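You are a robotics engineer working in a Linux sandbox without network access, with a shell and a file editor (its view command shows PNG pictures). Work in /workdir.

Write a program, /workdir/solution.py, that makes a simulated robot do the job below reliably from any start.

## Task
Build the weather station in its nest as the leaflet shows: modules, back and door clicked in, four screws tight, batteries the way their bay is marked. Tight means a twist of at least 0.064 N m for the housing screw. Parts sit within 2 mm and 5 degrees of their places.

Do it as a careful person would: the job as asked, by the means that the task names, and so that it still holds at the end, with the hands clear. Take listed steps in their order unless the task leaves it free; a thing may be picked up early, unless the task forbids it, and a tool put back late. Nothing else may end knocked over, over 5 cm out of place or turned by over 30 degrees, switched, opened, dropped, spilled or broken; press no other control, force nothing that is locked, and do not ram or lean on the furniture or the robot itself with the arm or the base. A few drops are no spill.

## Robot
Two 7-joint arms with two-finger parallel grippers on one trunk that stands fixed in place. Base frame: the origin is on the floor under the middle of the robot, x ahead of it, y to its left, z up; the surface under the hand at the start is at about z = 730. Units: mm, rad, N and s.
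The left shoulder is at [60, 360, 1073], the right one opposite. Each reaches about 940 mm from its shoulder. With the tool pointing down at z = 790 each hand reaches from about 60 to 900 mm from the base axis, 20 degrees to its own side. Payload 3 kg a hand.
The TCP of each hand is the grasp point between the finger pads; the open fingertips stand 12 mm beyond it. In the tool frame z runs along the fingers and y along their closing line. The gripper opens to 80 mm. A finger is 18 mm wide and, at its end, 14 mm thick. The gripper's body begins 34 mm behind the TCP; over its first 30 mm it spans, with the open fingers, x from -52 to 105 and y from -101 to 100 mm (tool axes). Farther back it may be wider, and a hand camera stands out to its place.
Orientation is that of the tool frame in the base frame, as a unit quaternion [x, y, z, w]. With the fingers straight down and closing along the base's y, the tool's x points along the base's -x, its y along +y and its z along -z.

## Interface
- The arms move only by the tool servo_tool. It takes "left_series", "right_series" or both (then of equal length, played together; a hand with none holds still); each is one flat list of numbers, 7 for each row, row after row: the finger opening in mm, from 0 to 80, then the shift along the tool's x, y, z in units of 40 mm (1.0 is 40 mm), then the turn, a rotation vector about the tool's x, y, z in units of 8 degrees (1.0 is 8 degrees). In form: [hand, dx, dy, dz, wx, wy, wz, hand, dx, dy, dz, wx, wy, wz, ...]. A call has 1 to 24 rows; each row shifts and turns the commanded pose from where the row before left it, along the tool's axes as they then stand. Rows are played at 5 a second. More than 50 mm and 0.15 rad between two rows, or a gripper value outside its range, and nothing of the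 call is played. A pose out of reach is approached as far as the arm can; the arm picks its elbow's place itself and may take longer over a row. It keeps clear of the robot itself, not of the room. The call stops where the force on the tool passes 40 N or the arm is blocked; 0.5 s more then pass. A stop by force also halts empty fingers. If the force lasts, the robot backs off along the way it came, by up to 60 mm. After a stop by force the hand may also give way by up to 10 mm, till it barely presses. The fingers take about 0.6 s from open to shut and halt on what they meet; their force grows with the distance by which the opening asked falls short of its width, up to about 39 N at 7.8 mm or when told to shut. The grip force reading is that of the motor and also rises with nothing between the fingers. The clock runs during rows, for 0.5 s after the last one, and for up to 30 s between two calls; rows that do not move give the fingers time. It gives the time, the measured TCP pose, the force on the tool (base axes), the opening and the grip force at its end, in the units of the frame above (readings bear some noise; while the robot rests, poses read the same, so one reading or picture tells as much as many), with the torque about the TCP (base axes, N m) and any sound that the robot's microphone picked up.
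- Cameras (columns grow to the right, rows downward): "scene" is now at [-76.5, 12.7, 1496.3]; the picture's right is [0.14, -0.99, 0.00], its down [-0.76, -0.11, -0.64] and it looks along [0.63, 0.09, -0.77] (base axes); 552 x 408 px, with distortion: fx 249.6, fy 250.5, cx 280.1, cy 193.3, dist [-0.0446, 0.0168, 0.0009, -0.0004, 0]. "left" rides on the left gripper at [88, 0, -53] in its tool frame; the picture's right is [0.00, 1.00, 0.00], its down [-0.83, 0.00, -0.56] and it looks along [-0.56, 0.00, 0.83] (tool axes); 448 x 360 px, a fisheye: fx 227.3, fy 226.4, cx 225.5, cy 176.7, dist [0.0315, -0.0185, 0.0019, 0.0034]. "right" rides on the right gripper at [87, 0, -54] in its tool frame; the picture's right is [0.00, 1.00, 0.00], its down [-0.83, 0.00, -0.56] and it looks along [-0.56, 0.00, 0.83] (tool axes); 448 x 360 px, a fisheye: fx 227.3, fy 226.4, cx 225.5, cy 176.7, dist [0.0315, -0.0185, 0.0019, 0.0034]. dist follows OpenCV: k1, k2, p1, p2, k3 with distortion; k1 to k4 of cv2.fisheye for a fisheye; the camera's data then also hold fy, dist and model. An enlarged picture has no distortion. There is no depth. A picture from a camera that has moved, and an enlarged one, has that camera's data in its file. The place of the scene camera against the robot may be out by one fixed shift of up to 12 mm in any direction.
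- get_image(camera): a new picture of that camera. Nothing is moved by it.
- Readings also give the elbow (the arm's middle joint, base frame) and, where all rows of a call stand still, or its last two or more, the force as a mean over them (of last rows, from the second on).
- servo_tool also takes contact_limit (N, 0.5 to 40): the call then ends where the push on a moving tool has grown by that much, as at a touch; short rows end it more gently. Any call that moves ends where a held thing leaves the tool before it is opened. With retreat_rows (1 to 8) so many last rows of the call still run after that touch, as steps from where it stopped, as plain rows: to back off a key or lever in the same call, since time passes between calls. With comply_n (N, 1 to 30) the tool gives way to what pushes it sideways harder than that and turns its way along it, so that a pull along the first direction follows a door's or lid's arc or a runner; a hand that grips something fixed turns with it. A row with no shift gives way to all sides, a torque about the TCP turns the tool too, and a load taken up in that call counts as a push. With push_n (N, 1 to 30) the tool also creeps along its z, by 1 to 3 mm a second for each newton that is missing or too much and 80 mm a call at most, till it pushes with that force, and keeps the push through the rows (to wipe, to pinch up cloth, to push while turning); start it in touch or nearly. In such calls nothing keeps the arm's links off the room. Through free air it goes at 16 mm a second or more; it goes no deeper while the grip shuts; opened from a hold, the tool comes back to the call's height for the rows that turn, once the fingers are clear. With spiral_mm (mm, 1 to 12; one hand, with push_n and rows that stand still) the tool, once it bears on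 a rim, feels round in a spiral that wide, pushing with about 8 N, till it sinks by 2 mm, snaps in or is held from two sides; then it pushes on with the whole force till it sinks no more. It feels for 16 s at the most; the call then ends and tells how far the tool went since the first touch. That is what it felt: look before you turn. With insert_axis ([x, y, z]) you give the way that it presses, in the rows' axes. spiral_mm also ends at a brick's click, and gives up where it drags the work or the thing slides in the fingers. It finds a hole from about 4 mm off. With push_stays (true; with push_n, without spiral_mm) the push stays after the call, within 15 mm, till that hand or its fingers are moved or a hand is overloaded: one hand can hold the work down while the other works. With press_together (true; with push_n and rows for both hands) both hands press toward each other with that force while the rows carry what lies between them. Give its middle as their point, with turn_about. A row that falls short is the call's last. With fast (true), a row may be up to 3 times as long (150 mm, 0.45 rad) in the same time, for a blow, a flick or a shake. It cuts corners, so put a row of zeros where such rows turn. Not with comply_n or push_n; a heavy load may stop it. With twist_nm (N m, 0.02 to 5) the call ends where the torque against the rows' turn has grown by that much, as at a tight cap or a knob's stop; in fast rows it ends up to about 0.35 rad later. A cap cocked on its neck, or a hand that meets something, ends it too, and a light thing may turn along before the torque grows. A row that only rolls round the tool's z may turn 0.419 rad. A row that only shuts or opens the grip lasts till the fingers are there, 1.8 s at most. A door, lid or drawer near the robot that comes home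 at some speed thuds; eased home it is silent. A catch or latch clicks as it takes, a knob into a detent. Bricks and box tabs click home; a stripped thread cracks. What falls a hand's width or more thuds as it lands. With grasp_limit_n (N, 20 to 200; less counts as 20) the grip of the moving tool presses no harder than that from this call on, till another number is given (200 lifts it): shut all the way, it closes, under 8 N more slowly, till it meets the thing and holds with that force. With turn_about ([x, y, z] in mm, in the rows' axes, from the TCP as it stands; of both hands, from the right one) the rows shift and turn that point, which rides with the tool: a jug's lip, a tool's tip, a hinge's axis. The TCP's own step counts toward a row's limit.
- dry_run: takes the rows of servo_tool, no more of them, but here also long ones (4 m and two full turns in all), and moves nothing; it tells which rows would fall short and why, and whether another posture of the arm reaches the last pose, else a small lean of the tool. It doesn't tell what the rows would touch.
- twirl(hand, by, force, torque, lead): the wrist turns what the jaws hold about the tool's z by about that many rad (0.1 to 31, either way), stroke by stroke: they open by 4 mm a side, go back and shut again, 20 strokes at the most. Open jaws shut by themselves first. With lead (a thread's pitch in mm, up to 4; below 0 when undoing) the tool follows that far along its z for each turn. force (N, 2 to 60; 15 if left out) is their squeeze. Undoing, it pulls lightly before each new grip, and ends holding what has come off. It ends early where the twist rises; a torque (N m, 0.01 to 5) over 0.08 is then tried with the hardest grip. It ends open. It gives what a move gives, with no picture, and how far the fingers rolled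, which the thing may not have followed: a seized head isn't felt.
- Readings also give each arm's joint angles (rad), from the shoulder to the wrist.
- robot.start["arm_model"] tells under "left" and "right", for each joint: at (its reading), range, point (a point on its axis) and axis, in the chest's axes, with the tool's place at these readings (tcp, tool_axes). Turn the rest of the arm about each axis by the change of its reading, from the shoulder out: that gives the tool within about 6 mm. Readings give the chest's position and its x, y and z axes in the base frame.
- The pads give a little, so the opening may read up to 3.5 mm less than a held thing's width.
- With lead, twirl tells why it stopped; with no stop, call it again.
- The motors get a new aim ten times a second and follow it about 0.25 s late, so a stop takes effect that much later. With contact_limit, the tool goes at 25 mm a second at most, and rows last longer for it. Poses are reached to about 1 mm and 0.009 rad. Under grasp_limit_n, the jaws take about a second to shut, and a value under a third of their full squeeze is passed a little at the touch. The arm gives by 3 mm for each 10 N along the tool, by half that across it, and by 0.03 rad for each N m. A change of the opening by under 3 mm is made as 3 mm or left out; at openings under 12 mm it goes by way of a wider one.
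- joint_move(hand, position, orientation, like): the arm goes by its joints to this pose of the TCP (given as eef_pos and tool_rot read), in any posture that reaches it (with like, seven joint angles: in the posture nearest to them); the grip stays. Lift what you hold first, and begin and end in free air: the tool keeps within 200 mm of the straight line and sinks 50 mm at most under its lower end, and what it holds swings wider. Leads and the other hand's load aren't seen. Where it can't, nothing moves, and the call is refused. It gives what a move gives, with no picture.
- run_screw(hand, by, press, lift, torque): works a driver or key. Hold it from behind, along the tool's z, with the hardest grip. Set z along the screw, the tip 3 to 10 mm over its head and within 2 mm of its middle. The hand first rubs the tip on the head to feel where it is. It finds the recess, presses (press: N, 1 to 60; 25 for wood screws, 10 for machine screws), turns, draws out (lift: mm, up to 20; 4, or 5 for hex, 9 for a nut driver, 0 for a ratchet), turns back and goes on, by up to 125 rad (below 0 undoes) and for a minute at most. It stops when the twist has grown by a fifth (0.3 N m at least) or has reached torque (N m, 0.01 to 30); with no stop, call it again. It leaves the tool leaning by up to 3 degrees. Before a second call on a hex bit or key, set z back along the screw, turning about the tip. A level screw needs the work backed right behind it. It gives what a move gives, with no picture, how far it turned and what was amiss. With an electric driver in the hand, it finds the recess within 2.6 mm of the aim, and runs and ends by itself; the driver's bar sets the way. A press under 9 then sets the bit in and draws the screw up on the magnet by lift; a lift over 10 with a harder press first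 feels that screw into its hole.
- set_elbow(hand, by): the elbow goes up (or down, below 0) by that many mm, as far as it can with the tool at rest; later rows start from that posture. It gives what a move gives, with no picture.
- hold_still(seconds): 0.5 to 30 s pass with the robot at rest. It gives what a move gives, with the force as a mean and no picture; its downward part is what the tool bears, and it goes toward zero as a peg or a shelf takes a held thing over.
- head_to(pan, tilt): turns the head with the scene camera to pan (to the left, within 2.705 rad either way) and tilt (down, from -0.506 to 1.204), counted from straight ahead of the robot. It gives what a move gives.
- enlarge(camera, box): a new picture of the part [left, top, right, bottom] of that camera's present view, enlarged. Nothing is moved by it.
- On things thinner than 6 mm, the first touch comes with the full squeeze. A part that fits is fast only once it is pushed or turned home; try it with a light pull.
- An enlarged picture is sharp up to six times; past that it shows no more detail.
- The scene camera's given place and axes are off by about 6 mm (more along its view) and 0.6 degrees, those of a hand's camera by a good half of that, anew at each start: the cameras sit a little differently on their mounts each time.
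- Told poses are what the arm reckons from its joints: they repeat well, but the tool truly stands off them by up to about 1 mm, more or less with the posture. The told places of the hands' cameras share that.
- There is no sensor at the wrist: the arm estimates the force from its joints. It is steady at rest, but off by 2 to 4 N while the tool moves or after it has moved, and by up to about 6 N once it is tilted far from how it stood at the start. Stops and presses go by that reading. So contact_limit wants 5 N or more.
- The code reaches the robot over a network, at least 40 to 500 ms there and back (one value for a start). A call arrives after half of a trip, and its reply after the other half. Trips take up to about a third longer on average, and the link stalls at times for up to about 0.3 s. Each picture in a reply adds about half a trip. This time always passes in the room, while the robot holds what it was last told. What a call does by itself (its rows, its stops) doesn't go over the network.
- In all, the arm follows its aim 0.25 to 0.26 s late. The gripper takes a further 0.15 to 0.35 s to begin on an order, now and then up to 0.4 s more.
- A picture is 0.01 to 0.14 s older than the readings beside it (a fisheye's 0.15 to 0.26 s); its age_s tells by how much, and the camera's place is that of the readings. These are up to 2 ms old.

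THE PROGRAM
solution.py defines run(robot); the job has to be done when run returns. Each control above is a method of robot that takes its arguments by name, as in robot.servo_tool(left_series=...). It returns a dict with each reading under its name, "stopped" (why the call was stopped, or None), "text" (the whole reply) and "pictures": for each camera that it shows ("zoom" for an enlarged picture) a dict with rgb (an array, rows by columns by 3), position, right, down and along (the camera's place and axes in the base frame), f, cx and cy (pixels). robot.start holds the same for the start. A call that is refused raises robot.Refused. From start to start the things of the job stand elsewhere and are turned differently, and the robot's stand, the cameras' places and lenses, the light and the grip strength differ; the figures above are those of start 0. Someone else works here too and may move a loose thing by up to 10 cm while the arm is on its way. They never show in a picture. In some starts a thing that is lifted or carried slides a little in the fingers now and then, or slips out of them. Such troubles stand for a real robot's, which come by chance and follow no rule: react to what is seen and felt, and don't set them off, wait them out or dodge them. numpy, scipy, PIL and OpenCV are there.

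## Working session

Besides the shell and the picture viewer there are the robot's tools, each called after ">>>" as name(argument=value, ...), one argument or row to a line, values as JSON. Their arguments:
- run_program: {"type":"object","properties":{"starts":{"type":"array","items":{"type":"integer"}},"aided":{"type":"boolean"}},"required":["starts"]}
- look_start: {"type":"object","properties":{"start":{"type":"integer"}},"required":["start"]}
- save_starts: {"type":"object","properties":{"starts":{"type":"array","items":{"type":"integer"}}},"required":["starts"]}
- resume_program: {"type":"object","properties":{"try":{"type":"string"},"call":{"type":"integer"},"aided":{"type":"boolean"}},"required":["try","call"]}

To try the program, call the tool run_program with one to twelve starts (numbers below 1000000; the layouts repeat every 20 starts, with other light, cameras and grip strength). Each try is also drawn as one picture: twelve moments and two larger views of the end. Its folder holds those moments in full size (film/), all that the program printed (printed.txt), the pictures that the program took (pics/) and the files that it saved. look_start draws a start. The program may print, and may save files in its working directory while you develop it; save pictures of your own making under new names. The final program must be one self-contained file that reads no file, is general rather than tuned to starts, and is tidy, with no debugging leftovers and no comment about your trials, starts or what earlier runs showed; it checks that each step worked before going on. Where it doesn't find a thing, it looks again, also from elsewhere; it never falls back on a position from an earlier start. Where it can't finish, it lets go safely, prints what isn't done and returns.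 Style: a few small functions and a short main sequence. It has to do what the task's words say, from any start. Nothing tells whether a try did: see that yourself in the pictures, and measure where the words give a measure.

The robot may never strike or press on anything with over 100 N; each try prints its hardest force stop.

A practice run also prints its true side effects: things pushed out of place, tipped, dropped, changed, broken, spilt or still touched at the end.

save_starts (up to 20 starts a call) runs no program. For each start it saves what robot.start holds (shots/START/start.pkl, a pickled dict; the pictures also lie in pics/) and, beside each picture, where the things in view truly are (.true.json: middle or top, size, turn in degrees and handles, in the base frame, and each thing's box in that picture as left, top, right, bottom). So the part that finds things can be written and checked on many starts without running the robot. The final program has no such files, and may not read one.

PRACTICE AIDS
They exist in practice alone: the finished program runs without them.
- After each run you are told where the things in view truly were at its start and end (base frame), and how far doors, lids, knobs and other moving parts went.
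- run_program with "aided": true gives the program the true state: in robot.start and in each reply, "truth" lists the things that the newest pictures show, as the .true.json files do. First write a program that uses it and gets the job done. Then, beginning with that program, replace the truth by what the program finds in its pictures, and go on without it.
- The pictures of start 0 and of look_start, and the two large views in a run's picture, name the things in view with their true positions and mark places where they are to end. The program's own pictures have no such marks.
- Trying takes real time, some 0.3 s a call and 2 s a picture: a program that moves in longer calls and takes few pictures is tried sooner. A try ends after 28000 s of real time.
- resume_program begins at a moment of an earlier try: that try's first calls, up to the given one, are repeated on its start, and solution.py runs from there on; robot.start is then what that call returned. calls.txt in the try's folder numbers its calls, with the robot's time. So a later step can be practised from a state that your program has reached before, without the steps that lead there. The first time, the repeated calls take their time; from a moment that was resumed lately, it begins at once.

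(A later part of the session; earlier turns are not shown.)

View /workdir/dev/m.png

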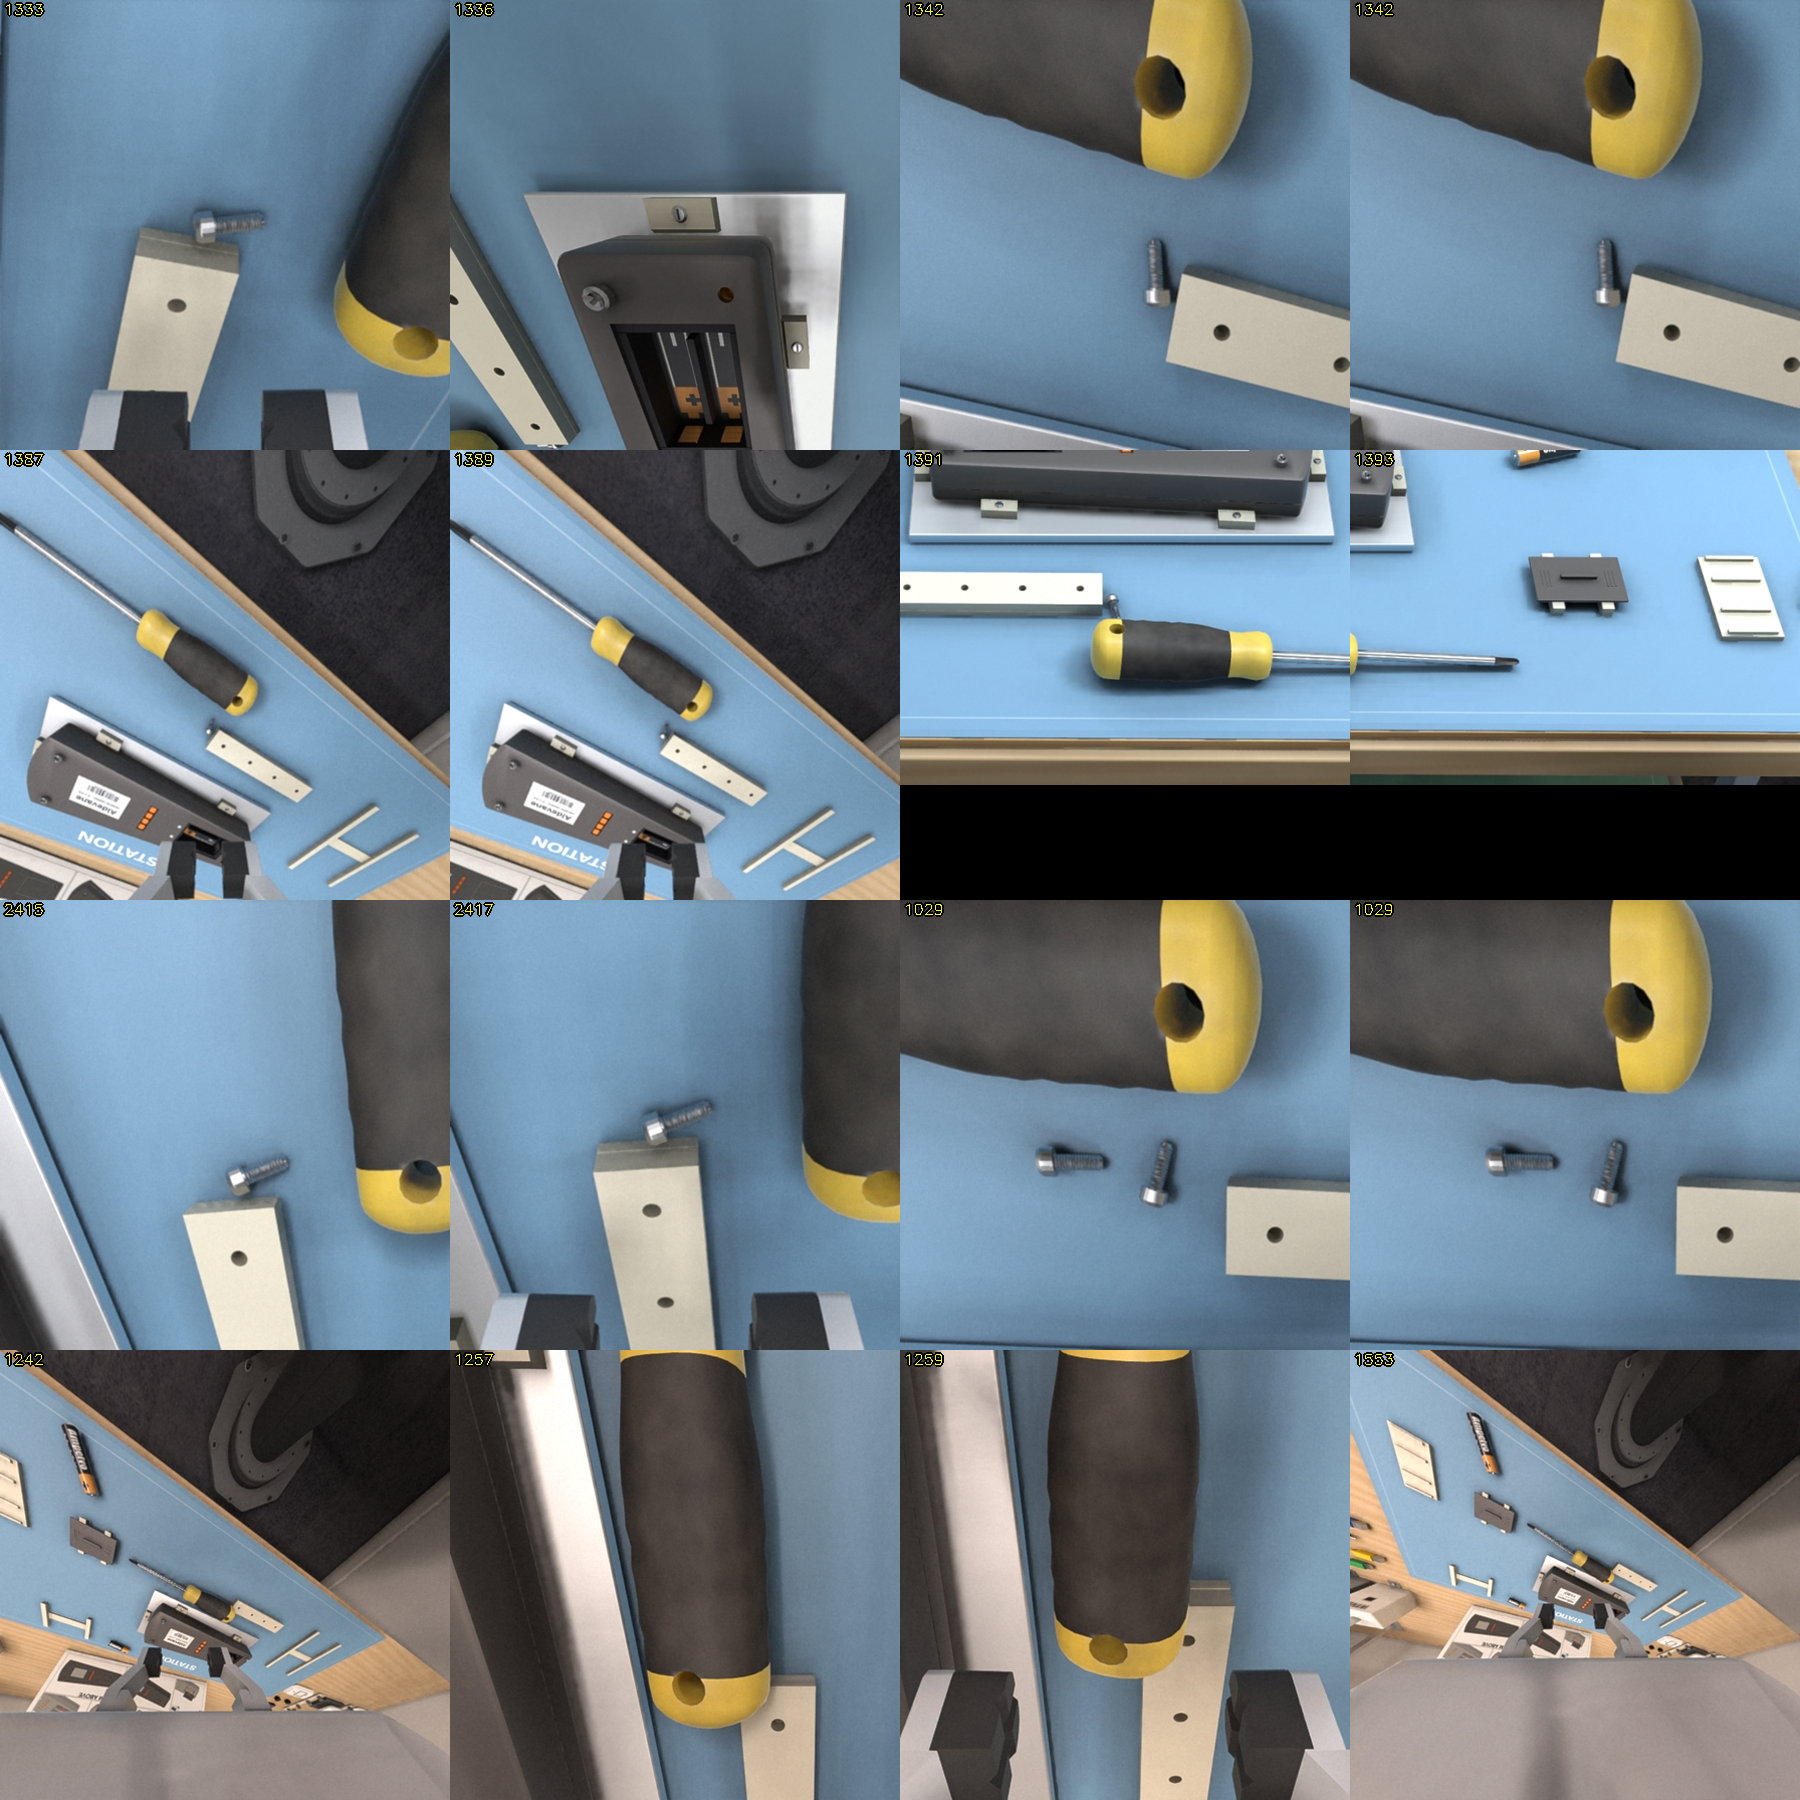

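```bash
cd /workdir && wc -l src/*.py && cat src/a_*.py src/b_*.py src/c_*.py
```

```text
   73 src/a_poses.py
   99 src/b_shapes.py
  328 src/c_vision.py
  108 src/d_parts.py
  318 src/e_robot.py
  233 src/f_find.py
  364 src/g_handle.py
  198 src/h_job.py
 1721 total
import contextlib
import copy
import itertools
from dataclasses import dataclass

import cv2
import numpy as np
from scipy.ndimage import gaussian_filter1d
from scipy.spatial.transform import Rotation

inv, norm = np.linalg.inv, np.linalg.norm


class Trouble(Exception):
    """A step did not work out, and may be tried again."""


class Lost(Exception):
    """The job can't go on."""


# ------------------------------------------------- poses: 4x4, in mm and degrees

def at(x=0.0, y=0.0, z=0.0):
    T = np.eye(4)
    T[:3, 3] = x, y, z
    return T


def turn(x=0.0, y=0.0, z=0.0):
    """A rotation, given by its rotation vector."""
    T = np.eye(4)
    T[:3, :3] = Rotation.from_rotvec([x, y, z], degrees=True).as_matrix()
    return T


def nudge(six):
    return at(*six[:3]) @ turn(*six[3:])


def rotvec(T):
    return Rotation.from_matrix(T[:3, :3]).as_rotvec(degrees=True)


def apply(T, points):
    return np.asarray(points, float) @ T[:3, :3].T + T[:3, 3]


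def wrap(angle, middle=0.0):
    return (angle - middle + 180) % 360 - 180 + middle


def lean_and_yaw(T):
    """Splits a rotation into a yaw and a following lean about a level axis."""
    axis = np.cross([0, 0, 1], T[:3, 2])
    lean = axis / (norm(axis) + 1e-9) * np.degrees(np.arctan2(norm(axis), T[2, 2]))
    rest = turn(*-lean) @ T
    return lean, np.degrees(np.arctan2(rest[1, 0], rest[0, 0]))


def yaw_of(tool):
    return lean_and_yaw(tool @ DOWN)[1]


def hand_at(point, yaw):
    """The tool pointing down; at yaw 0 it closes along y, its camera toward the robot."""
    return at(*point) @ turn(z=yaw) @ DOWN


DOWN = turn(y=180)
UP = np.array([0.0, 0.0, 1.0])


# ------------------------------------------------- what things look like
# A shape is a list of convex solids of one colour each. Its frame is the station's (y along
# it toward the battery bay, z up), with the origin in the middle of its underside.

COLOURS = dict(black=(44, 44, 46), grey=(90, 88, 89), white=(213, 215, 216), steel=(144, 146, 147),
               brass=(172, 170, 149), copper=(184, 134, 85), orange=(137, 79, 46), red=(166, 80, 79),
               pink=(230, 173, 189), yellow=(230, 186, 92), green=(48, 100, 63), blue=(54, 77, 144),
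               zinc=(112, 118, 130), nickel=(125, 123, 120), cream=(216, 212, 200), mat=(125, 162, 195),
               wood=(218, 190, 152), mirror=(np.nan,) * 3)
SPREADS = dict(black=(0.3, 0.25), white=(0.2, 0.08), nickel=(0.22, 0.1), cream=(0.16, 0.08), mat=(0.4, 0.065),
               wood=(0.4, 0.065))
BENCH = "mat", "wood", "cream"


@dataclass
class Solid:
    colour: str
    corners: np.ndarray


def prism(colour, outline, *levels):
    return Solid(colour, np.array([(x, y, z) for z in levels for x, y in outline], float))


def lathe(colour, *rings, squareness=2.0):
    """A round solid, or a squarish one, through rings of (radius, z)."""
    section = np.array(disc(1)) / norm(disc(1), squareness, axis=1, keepdims=True)
    return Solid(colour, np.array([(x, y, z) for radius, z in rings for x, y in radius * section]))


def tin(outline, bottom, top):
    """A metal body: its sides mirror what is near, so only its top has a known look."""
    return [prism("mirror", outline, bottom, top), prism("steel", outline, top)]


def rect(width, length, x=0.0, y=0.0):
    return [(x + i * width / 2, y + j * length / 2) for i in (-1, 1) for j in (-1, 1)]


def disc(radius, x=0.0, y=0.0):
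    return [(x + radius * np.cos(a), y + radius * np.sin(a)) for a in np.arange(24) * np.pi / 12]


def mirrored(half):
    return [(side * x, y) for x, y in half for side in (-1, 1)]


def socket(colour, width, length, y):
    """The four walls on the board round a module of this size."""
    walls = [rect(width + 4, 1.5, 0, y + side * (length / 2 + 1.25)) for side in (-1, 1)]
    walls += [rect(1.5, length + 4, side * (width / 2 + 1.25), y) for side in (-1, 1)]
    return [prism(colour, wall, 1.6, 5.3) for wall in walls]


def corners_of(shape):
    return np.vstack([solid.corners for solid in shape])


HOLES = [(-28, -96), (28, -96), (-18, 106), (18, 106)]
CASE = mirrored([(6, -117.4), (17, -116.1), (29, -113.4), (40.5, -109.3), (42.3, -106.3), (29.3, 112.2),
                 (28.2, 116.2), (23, 117.5)])
PANEL = mirrored([(24.9, -76.8), (17.4, 76.8)])

FRONT = ([prism("grey", CASE, 3, 13.7)] + [prism("grey", disc(3.8, *hole), 14, 31.9) for hole in HOLES]
         + [prism("yellow", disc(2.85, *hole), 31.9) for hole in HOLES])
NEST = [prism("white", rect(111, 259), -2.6, 0)] + FRONT
FLOOR = [prism("black", rect(130, 1600, -273), -15)]
GLASS = [prism("mirror", PANEL, 0, 3), prism("black", PANEL, 3), prism("pink", rect(42.2, 5.2, 0, -71.6), 3),
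         prism("white", rect(14.1, 30.1, 0, -35), 3)]
BACKLIGHT = [prism("white", PANEL, 0, 3), prism("yellow", rect(43.8, 6.1, 0, -74.2), 3)]
SPEAKER = [prism("brass", disc(13), 0, 2.8), *tin(disc(7.4), 2.8, 13), prism("black", disc(4.9), 13)]
BOARD = [prism("green", rect(55, 146), 0, 1.6), prism("black", rect(12, 12, 0, 55), 1.6, 2.4),
         *socket("white", 14, 14, -56), *socket("white", 30, 18, -28.1), *socket("black", 40, 12, 1),
         *tin(rect(18, 18, 0, 26), 1.6, 11.5)]
PRESSURE = [prism("black", rect(13.8, 13.8), 0, 7.8), prism("red", rect(13.8, 13.8), 7.8, 9.3),
            *tin(disc(3), 9.3, 11.5)]
RADIO = [prism("black", rect(29.8, 17.8), 0, 6.2), prism("blue", rect(29.8, 17.8), 6.2, 7.7),
         *tin(rect(11, 10, -6.5), 7.7, 10.8), prism("mirror", rect(6, 17, 9), 7.7, 14)]
KEYS = [prism("orange", rect(39.4, 11.8), 0, 12.6)] + [prism("orange", rect(6, 6, 9.75 * k - 14.6), 12.6, 20.5)
                                                       for k in range(4)]
BACK = [prism("grey", CASE, 0, 22.2), prism("white", rect(34.1, 50.2, 0, -51.9), 24),
        prism("black", rect(39, 59.8, 0, 67), 24)] + [prism("black", disc(2.3, *hole), 24) for hole in HOLES]
SCREW = [lathe("zinc", (1.15, 0), (1.9, 0.9), (1.9, 11.8)), lathe("zinc", (3.5, 11.8), (3.5, 15), (2.8, 16))]
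RACKED = [prism("nickel", disc(1.9), 7, 11.8), Solid("nickel", SCREW[1].corners)]
BATTERY = [prism("black", disc(7.1), -24.6, 7.7), prism("copper", disc(7.1), 7.7, 23.1),
           prism("mirror", disc(7.1), -24.6), prism("mirror", disc(7.1), 23.1), prism("mirror", disc(2.7), 23.1, 25.3)]
DOOR = [prism("grey", rect(37.8, 58.9), 0, 2), prism("grey", rect(2.5, 24), 2, 6)]
DRIVER = [lathe("black", (0.6, 0), (2.6, 4), (2.6, 14)), prism("steel", disc(2.75), 14, 103),
          lathe("yellow", (11, 103), (12.4, 106), (12.6, 112), (12.3, 126), squareness=2.6),
          lathe("grey", (12.3, 126), (15.5, 145), (15.9, 155), (15.9, 187), squareness=2.6),
          lathe("yellow", (15.9, 187), (15.7, 196), (12.2, 201), (7, 203), squareness=2.6)]


def fingers(opening):
    """What the hand itself hides from its camera, in the tool frame."""
    pads = [rect(19, 16, 0, side * (opening / 2 + 7.5)) for side in (-1, 1)]
    arms = [rect(24, 36, 0, side * (opening / 2 + 23)) for side in (-1, 1)]
    return ([prism("black", pad, -8, 12.5) for pad in pads] + [prism("steel", arm, -34, -6) for arm in arms]
            + [prism("steel", rect(40, 200), -40, -33)])
# ------------------------------------------------- seeing

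def tones(rgb):
    """Log brightness and two colour contrasts, which a change of light alters little."""
    r, g, b = np.moveaxis(np.log(np.asarray(rgb, np.float32) / 255 + 0.1), -1, 0)
    return np.stack([(r + g + b) / 3, r - g, (r + g) / 2 - b], -1)


def likeness(image, colour):
    """From 0 to 1. A colour spreads in brightness and in tint; nothing is darker than black or brighter than white."""
    tone = tones(COLOURS[colour])
    light, tint = SPREADS.get(colour, (0.35, 0.08 + 0.2 * norm(tone[1:])))
    off = np.clip(image, np.float32([-1.3, -9, -9]), np.float32([-0.06, 9, 9])) - tone
    return np.exp(-0.5 * ((off / np.float32([light, tint, tint])) ** 2).sum(-1))


def bareness(image, *colours):
    return np.max([likeness(image, colour) for colour in colours], axis=0)


def balance(rgb):
    """The gains that make the mat, the bluest large thing in a picture, look as it should."""
    mat = rgb[tones(rgb)[..., 2] <= np.percentile(tones(rgb)[..., 2], 3)]
    for _ in range(2):
        mat = rgb[likeness(tones(rgb * (COLOURS["mat"] / np.median(mat, axis=0))), "mat") > 0.5]
    return COLOURS["mat"] / np.median(mat, axis=0)


def balanced(rgb, gain):
    """A colour channel that was driven to its limit is taken to be as bright as any."""
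    return np.where(rgb > 245, (rgb * gain).max(-1, keepdims=True), rgb * gain)


def patch(middle, half, grain):
    """A level, square grid of points."""
    offsets = np.arange(-int(half / grain), int(half / grain) + 1) * grain
    return np.dstack(np.broadcast_arrays(offsets, -offsets[:, None], 0)) + middle


class View:
    """A pinhole picture with the pose of its camera; what can't be seen in it is NaN."""

    def __init__(self, image, camera, f, centre):
        self.image, self.camera, self.f, self.centre = image, camera, f, np.array(centre)

    def project(self, points, camera=None):
        seen = apply(inv(self.camera if camera is None else camera), points)
        return seen[..., :2] / np.maximum(seen[..., 2:], 5) * self.f + self.centre

    def grain_at(self, points):
        """Millimetres a pixel at that one of the points which is most in view."""
        middlemost = norm(self.project(points) - np.array(self.image.shape[1::-1]) / 2, axis=1).argmin()
        return max(apply(inv(self.camera), points[middlemost])[2], 50) / self.f

    def sample(self, pixels):
        return cv2.remap(self.image, pixels.astype(np.float32), None, cv2.INTER_LINEAR, borderValue=(np.nan,) * 3)

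    def draw(self, shape, pose):
        """Gives for each pixel the index of the solid in it (or -1), and the solids' outlines from far to near."""
        level = apply(inv(pose), self.camera[:3, 3])[2]
        away = [max(solid.corners[:, 2].min() - level, level - solid.corners[:, 2].max()) for solid in shape]
        index, outlines = np.full(self.image.shape[:2], -1, np.int16), {}
        for k in np.argsort(np.negative(away), kind="stable"):
            pixels = self.project(apply(pose, shape[k].corners)).astype(np.float32)
            hull = cv2.convexHull(pixels, returnPoints=False)[:, 0]
            cv2.fillConvexPoly(index, np.rint(pixels[hull] * 16).astype(np.int32), int(k), shift=4)
            outlines[k] = shape[k].corners[hull]
        return index, outlines

    def hide(self, shape, pose):
        hidden = (self.draw(shape, pose)[0] >= 0).astype(np.uint8)
        self.image[cv2.dilate(hidden, np.ones((5, 5))) > 0] = np.nan

    def from_above(self, middle, half, grain):
        """The view redrawn true to scale (grain in mm a pixel) for the level square round middle."""
        grid, n = patch(middle, half, grain), int(half / grain)
        dx, dy, height = self.camera[:3, 3] - middle
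        camera = at(*self.camera[:3, 3]) @ turn(x=180)
        return View(self.sample(self.project(grid)), camera, height / grain, (n + dx / grain, n - dy / grain))


def extent(shape):
    """The middle of a shape and its radius about it."""
    corners = corners_of(shape)
    middle = (corners.min(0) + corners.max(0)) / 2
    return middle, norm(corners - middle, axis=1).max()


def is_long(shape):
    return extent(shape)[1] > 45


def is_tiny(shape):
    return extent(shape)[1] < 10


def resemblance(like, index, shape):
    """For each place in the likeness maps: how well all colours of the drawn shape stand out there, and
    its silhouette from the bare bench."""
    around = cv2.dilate((index >= 0).astype(np.uint8), np.ones((7, 7))) > 0

    def contrast(image, mask):
        stencil = mask / mask.sum() - (around & ~mask) / (around & ~mask).sum()
        return np.maximum(cv2.matchTemplate(image, np.float32(stencil), cv2.TM_CCORR), 0)

    colours = np.array([solid.colour for solid in shape] + [""])[index]
    masks = {colour: colours == colour for colour in set(like) - {"mirror"} if (colours == colour).sum() > 24}
    weights = {colour: mask.sum() ** 0.3 for colour, mask in masks.items()}
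    mean = sum(weights[c] * np.log(contrast(like[c], masks[c]) + 0.04) for c in masks) / sum(weights.values())
    return np.cbrt(np.exp(2 * mean) * (contrast(like["thing"], index >= 0) + 0.15))


def peaks(scores, poses, grain):
    """Gives (score, pose) of the best places in score maps, one map for each of the poses."""
    best, half = scores.max(0), len(scores[0]) // 2
    rows, columns = np.nonzero((best == cv2.dilate(best, np.ones((31, 31)))) & (best > 0.17))
    return [(best[r, c], at((c - half) * grain, (half - r) * grain) @ poses[scores[:, r, c].argmax()])
            for r, c in zip(rows, columns)]


def search(view, shape, poses, reach):
    """Slides the shape level by up to reach from each of the poses, and tells where its colours match."""
    middle, radius = extent(shape)
    spot, grain = apply(poses[0], middle), max(radius / 22, 0.55)
    small, large = view.from_above(spot, 26 * grain, grain), view.from_above(spot, reach + 26 * grain, grain)
    like = {solid.colour: np.nan_to_num(likeness(large.image, solid.colour)) for solid in shape}
    like["thing"] = np.nan_to_num(1 - bareness(large.image, *BENCH[:2 if "white" in like else 3]))
    return peaks(np.array([resemblance(like, small.draw(shape, pose)[0], shape) for pose in poses]), poses, grain)


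def creases(image, faint):
    """The direction of the edge in each pixel, as a vector of twice its angle; a faint edge gives a short one."""
    gx, gy = (cv2.Sobel(np.nan_to_num(np.float32(image)), cv2.CV_32F, *order) for order in ((1, 0), (0, 1)))
    return np.dstack([gx * gx - gy * gy, 2 * gx * gy]) / (gx * gx + gy * gy + faint ** 2)[..., None]


def trace(view, shape, poses, reach, grain=0.8):
    """Like search, but by the run of the edges alone: for a thing that lies on its own colour."""
    middle, radius = extent(shape)
    small, large = (view.from_above(apply(poses[0], middle), radius + more, grain) for more in (3, reach + 3))
    seen = cv2.GaussianBlur(creases(large.image[..., 0], 0.07), (0, 0), 1)
    drawn = [creases(cv2.GaussianBlur(np.float32(small.draw(shape, pose)[0]), (0, 0), 0.7), 1) for pose in poses]
    scores = [cv2.matchTemplate(seen, stencil, cv2.TM_CCORR) / norm(stencil, axis=2).sum() for stencil in drawn]
    return peaks(np.array(scores), poses, grain)


def evenness(pixels):
    """The share of the visible ones of these pixels that have about the same tone."""
    pixels = pixels[np.isfinite(pixels[:, 0])]
    return len(pixels) and np.mean(norm((pixels - np.median(pixels, axis=0)) / (0.25, 0.06, 0.06), axis=1) < 1)


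def aloneness(view, shape, pose):
    """From 0 to 1: how bare the bench is in a band just outside the shape.

    A tiny one must instead stand out from a band that is even, whatever it lies on, and not be white print."""
    outside = view.draw(shape, pose)[0] < 0
    gap = cv2.distanceTransform(np.uint8(outside), cv2.DIST_L2, 3) * view.grain_at(apply(pose, corners_of(shape)))
    band = view.image[(abs(gap - 2.5) < 1) & np.isfinite(view.image[..., 0])]
    if not len(band) or outside.all():
        return 0.0
    if not is_tiny(shape):
        return np.sqrt(np.mean(bareness(band, *BENCH) > 0.3))
    ground, inside = np.median(band, axis=0), view.image[~outside]
    distinct = np.mean(norm((inside - ground) / (0.15, 0.06, 0.06), axis=1) > 1)
    printed = np.mean((inside[:, 0] > ground[0] + 0.1) & (bareness(inside, "white", "cream") > 0.3))
    return evenness(band) * min(distinct, 1.6 - 2 * printed)


def outline_points(view, shape, pose, spacing):
    """Points on the visible outlines, with their outward normals and the tones expected on either side."""
    index, outlines = view.draw(shape, pose)
    points, tangents, owners = [], [], []
    for k, corners in outlines.items():
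        if shape[k].colour != "mirror":
            loop = np.vstack([corners, corners[:1]])
            steps = np.diff(loop, axis=0)
            way = np.r_[0, np.cumsum(norm(steps, axis=1))]
            marks = np.arange(spacing / 2, way[-1], spacing)
            points.append(np.stack([np.interp(marks, way, axis) for axis in loop.T], 1))
            tangents.append(steps[np.searchsorted(way, marks) - 1])
            owners += [k] * len(marks)
    points, owners = np.vstack(points), np.array(owners, int)
    pixels = view.project(apply(pose, points))
    along = view.project(apply(pose, points + np.vstack(tangents) / 1000)) - pixels
    normals = along[:, ::-1] * [1, -1] / (norm(along, axis=1, keepdims=True) + 1e-9)
    inside, outside = (index[tuple(np.clip(np.rint(pixels + s * normals), 0, np.array(index.shape[::-1]) - 1)
                                   .astype(int).T[::-1])] for s in (-1.5, 2))
    order = np.r_[np.argsort(list(outlines)), -1]
    tone = np.vstack([tones([COLOURS[solid.colour] for solid in shape]), [np.nan] * 3])
    keep = (inside == owners) & (order[outside] < order[owners]) & (tone[outside] != tone[owners]).any(1)
    return points[keep], normals[keep], tone[owners][keep], tone[outside][keep]


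@dataclass
class Edges:
    """Points of a shape, and the lines in a picture on which they were found."""
    view: View
    points: np.ndarray
    normals: np.ndarray
    found: np.ndarray
    grain: float
    sought: int

    def misfit(self, pose, camera=None):
        return ((self.view.project(apply(pose, self.points), camera) - self.found) * self.normals).sum(1) * self.grain

    def hits(self, pose):
        return (abs(self.misfit(pose)) < 0.25 + self.grain / 2).sum()


def find_edges(view, shape, pose, reach):
    """Looks up to reach mm to either side of the shape's outlines for the step in tone that belongs there."""
    grain = view.grain_at(apply(pose, corners_of(shape)))
    points, normals, inside, outside = outline_points(view, shape, pose, 4 * grain)
    if not len(points):
        return Edges(view, points, normals, normals, grain, 0)
    span = int(reach / grain) + 4
    across, pixels = np.arange(-span, span + 1), view.project(apply(pose, points))
    lines = pixels[:, None] + across[:, None] * normals[:, None]
    profiles = sum(view.sample(lines + s * normals[:, None, ::-1] * [1, -1]) for s in (-1.3, 0, 1.3)) / 3
    seen = np.isfinite(profiles[:, span - 3:span + 4]).all((1, 2))
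    contrast = np.where(np.isnan(outside), profiles[:, -3:].mean(1), outside) - inside
    contrast /= norm(contrast, axis=1, keepdims=True) + 1e-6
    slope = np.nan_to_num((gaussian_filter1d(profiles, 1, axis=1, order=1, truncate=2.5) * contrast[:, None]).sum(2))
    left, mid, right = slope[:, :-2], slope[:, 1:-1], slope[:, 2:]
    foreign = np.nan_to_num(norm(np.roll(profiles, 3, axis=1) - inside[:, None], axis=2), nan=1)
    trust = np.exp(-(across / span) ** 2) / (1 + (2 * foreign) ** 2)
    merit = (mid > left) * (mid >= right) * (mid > 0.02) * np.sqrt(abs(mid)) * trust[:, 1:-1]
    rows = np.nonzero(seen & (merit.max(1) > 0))[0]
    peak = rows, merit[rows].argmax(1)
    offset = across[1:-1][peak[1]] + (right - left)[peak] / (4 * mid - 2 * left - 2 * right)[peak]
    return Edges(view, points[rows], normals[rows], pixels[rows] + offset[:, None] * normals[rows], grain, seen.sum())


def solve(misfits, start, freedom, reach):
    """Least squares in which stray misfits count little, and each picture as much as twelve good to 0.15 mm."""
    for _ in range(4):
        now = misfits(start)
        weights = np.hstack([np.sqrt(12 / max(len(m), 50) / (1 + (4 * m / reach) ** 2)) / 0.15 for m in now])
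        slopes = [(np.hstack(misfits(start + step)) - np.hstack(now)) / 0.001 for step in np.eye(len(start)) * 0.001]
        start = start - np.linalg.lstsq(np.vstack([(slopes * weights).T, np.diag(1 / freedom)]),
                                        np.r_[np.hstack(now) * weights, start / freedom], rcond=None)[0]
    return start


def fit(views, shape, guess, freedom, reaches=(4, 3, 2, 1.2, 0.8, 0.8)):
    """The pose whose outlines suit the views best, and the share of them that is really seen there.

    freedom tells how far the guess may be out in base x, y, z and about them."""
    pivot = at(*apply(guess, extent(shape)[0]))
    six = np.zeros(6)

    def posed(six):
        return pivot @ nudge(six) @ inv(pivot) @ guess

    for reach in reaches:
        edges = [find_edges(view, shape, posed(six), reach) for view in views]
        six = solve(lambda six: [e.misfit(posed(six)) for e in edges], six, freedom, reach)
    return posed(six), sum(e.hits(posed(six)) for e in edges) / max(sum(e.sought for e in edges), 20)


def agreement(views, shape, pose):
    """From 0 to 1: whether the views show the shape's colours where they belong, and each with its outline."""
    drawn = [(view.image, view.draw(shape, pose)[0]) for view in views]
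    like = np.hstack([likeness(image[index == k], solid.colour)
                      for image, index in drawn for k, solid in enumerate(shape)])
    counts = []
    for colour in {solid.colour for solid in shape} - {"mirror"}:
        singled = [solid if solid.colour == colour else Solid("mirror", solid.corners) for solid in shape]
        edges = [find_edges(view, singled, pose, 0.8) for view in views]
        counts.append(np.sum([(e.hits(pose), e.sought) for e in edges], axis=0) + (0.5, 1))
    hits, sought = np.transpose(counts)
    outlined = np.exp(np.average(np.log(hits / sought), weights=np.sqrt(sought)))
    return outlined * min((like > 0.1).sum() / (0.7 * np.isfinite(like).sum() + 1), 1)


def best_fit(views, shape, guesses, freedom, enough=0.65):
    """The fit from the first guess that turns out well enough; a later one must be clearly better to count."""
    best = guesses[0], 0.0
    for guess in guesses:
        if best[1] < enough and (new := fit(views, shape, guess, freedom))[1] > best[1] + 0.08:
            best = new
    return best


def best_match(view, shape, poses, reach):
    if not (matches := search(view, shape, poses, reach)):
        raise Trouble("it is not to be seen")
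    return max(matches, key=lambda match: match[0])[1]


def share_of(views, points, *colours):
    """The share of these points that some view shows in one of the colours, or that none shows at all."""
    shown = np.vstack([view.sample(view.project(points)[None]) for view in views])
    return 1 - np.mean(np.fmax.reduce(bareness(shown, *colours)) < 0.3)


def find_inserts(view, station):
    """The station's brass inserts, each taken to be the middle of the yellow within 17 mm of where it should be."""
    points, found = [], []
    for hole in HOLES:
        pixels = view.project(apply(station, patch((*hole, 32), 17, 0.5)))
        yellow = view.sample(pixels)[..., 2] > 0.4
        if yellow.sum() > 15:
            points += [(*hole, 32)] * 2
            found += [np.median(pixels[yellow], axis=0)] * 2
    normals = np.tile(np.eye(2), (len(points) // 2, 1))
    return Edges(view, np.reshape(points, (-1, 3)), normals, np.reshape(found, (-1, 2)), 150 / view.f, 0)


def calibrate(views, station):
    """The correction to a hand camera's told pose, and the station's pose, from views all round the station."""
    told = [view.camera for view in views]
    freedom = np.array([5, 5, 5, 0.4, 0.4, 0.4, 20, 20, 0.01, 0.1, 0.1, 5])
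    twelve = np.zeros(12)

    def misfits(twelve):
        return [e.misfit(station @ nudge(twelve[6:]), camera @ nudge(twelve[:6])) for e, camera in zip(edges, told)]

    for count, reach in [(4, 40), (8, 20), (12, 10), (12, 5), (12, 1.5), (12, 1.2), (12, 0.8)]:
        pose = station @ nudge(twelve[6:])
        for view, camera in zip(views, told):
            view.camera = camera @ nudge(twelve[:6])
        edges = [find_inserts(view, pose) if reach > 2 else find_edges(view, FRONT, pose, reach)
                 for view in views[:count]]
        twelve = solve(misfits, twelve, freedom, reach)
    return nudge(twelve[:6]), station @ nudge(twelve[6:])
```

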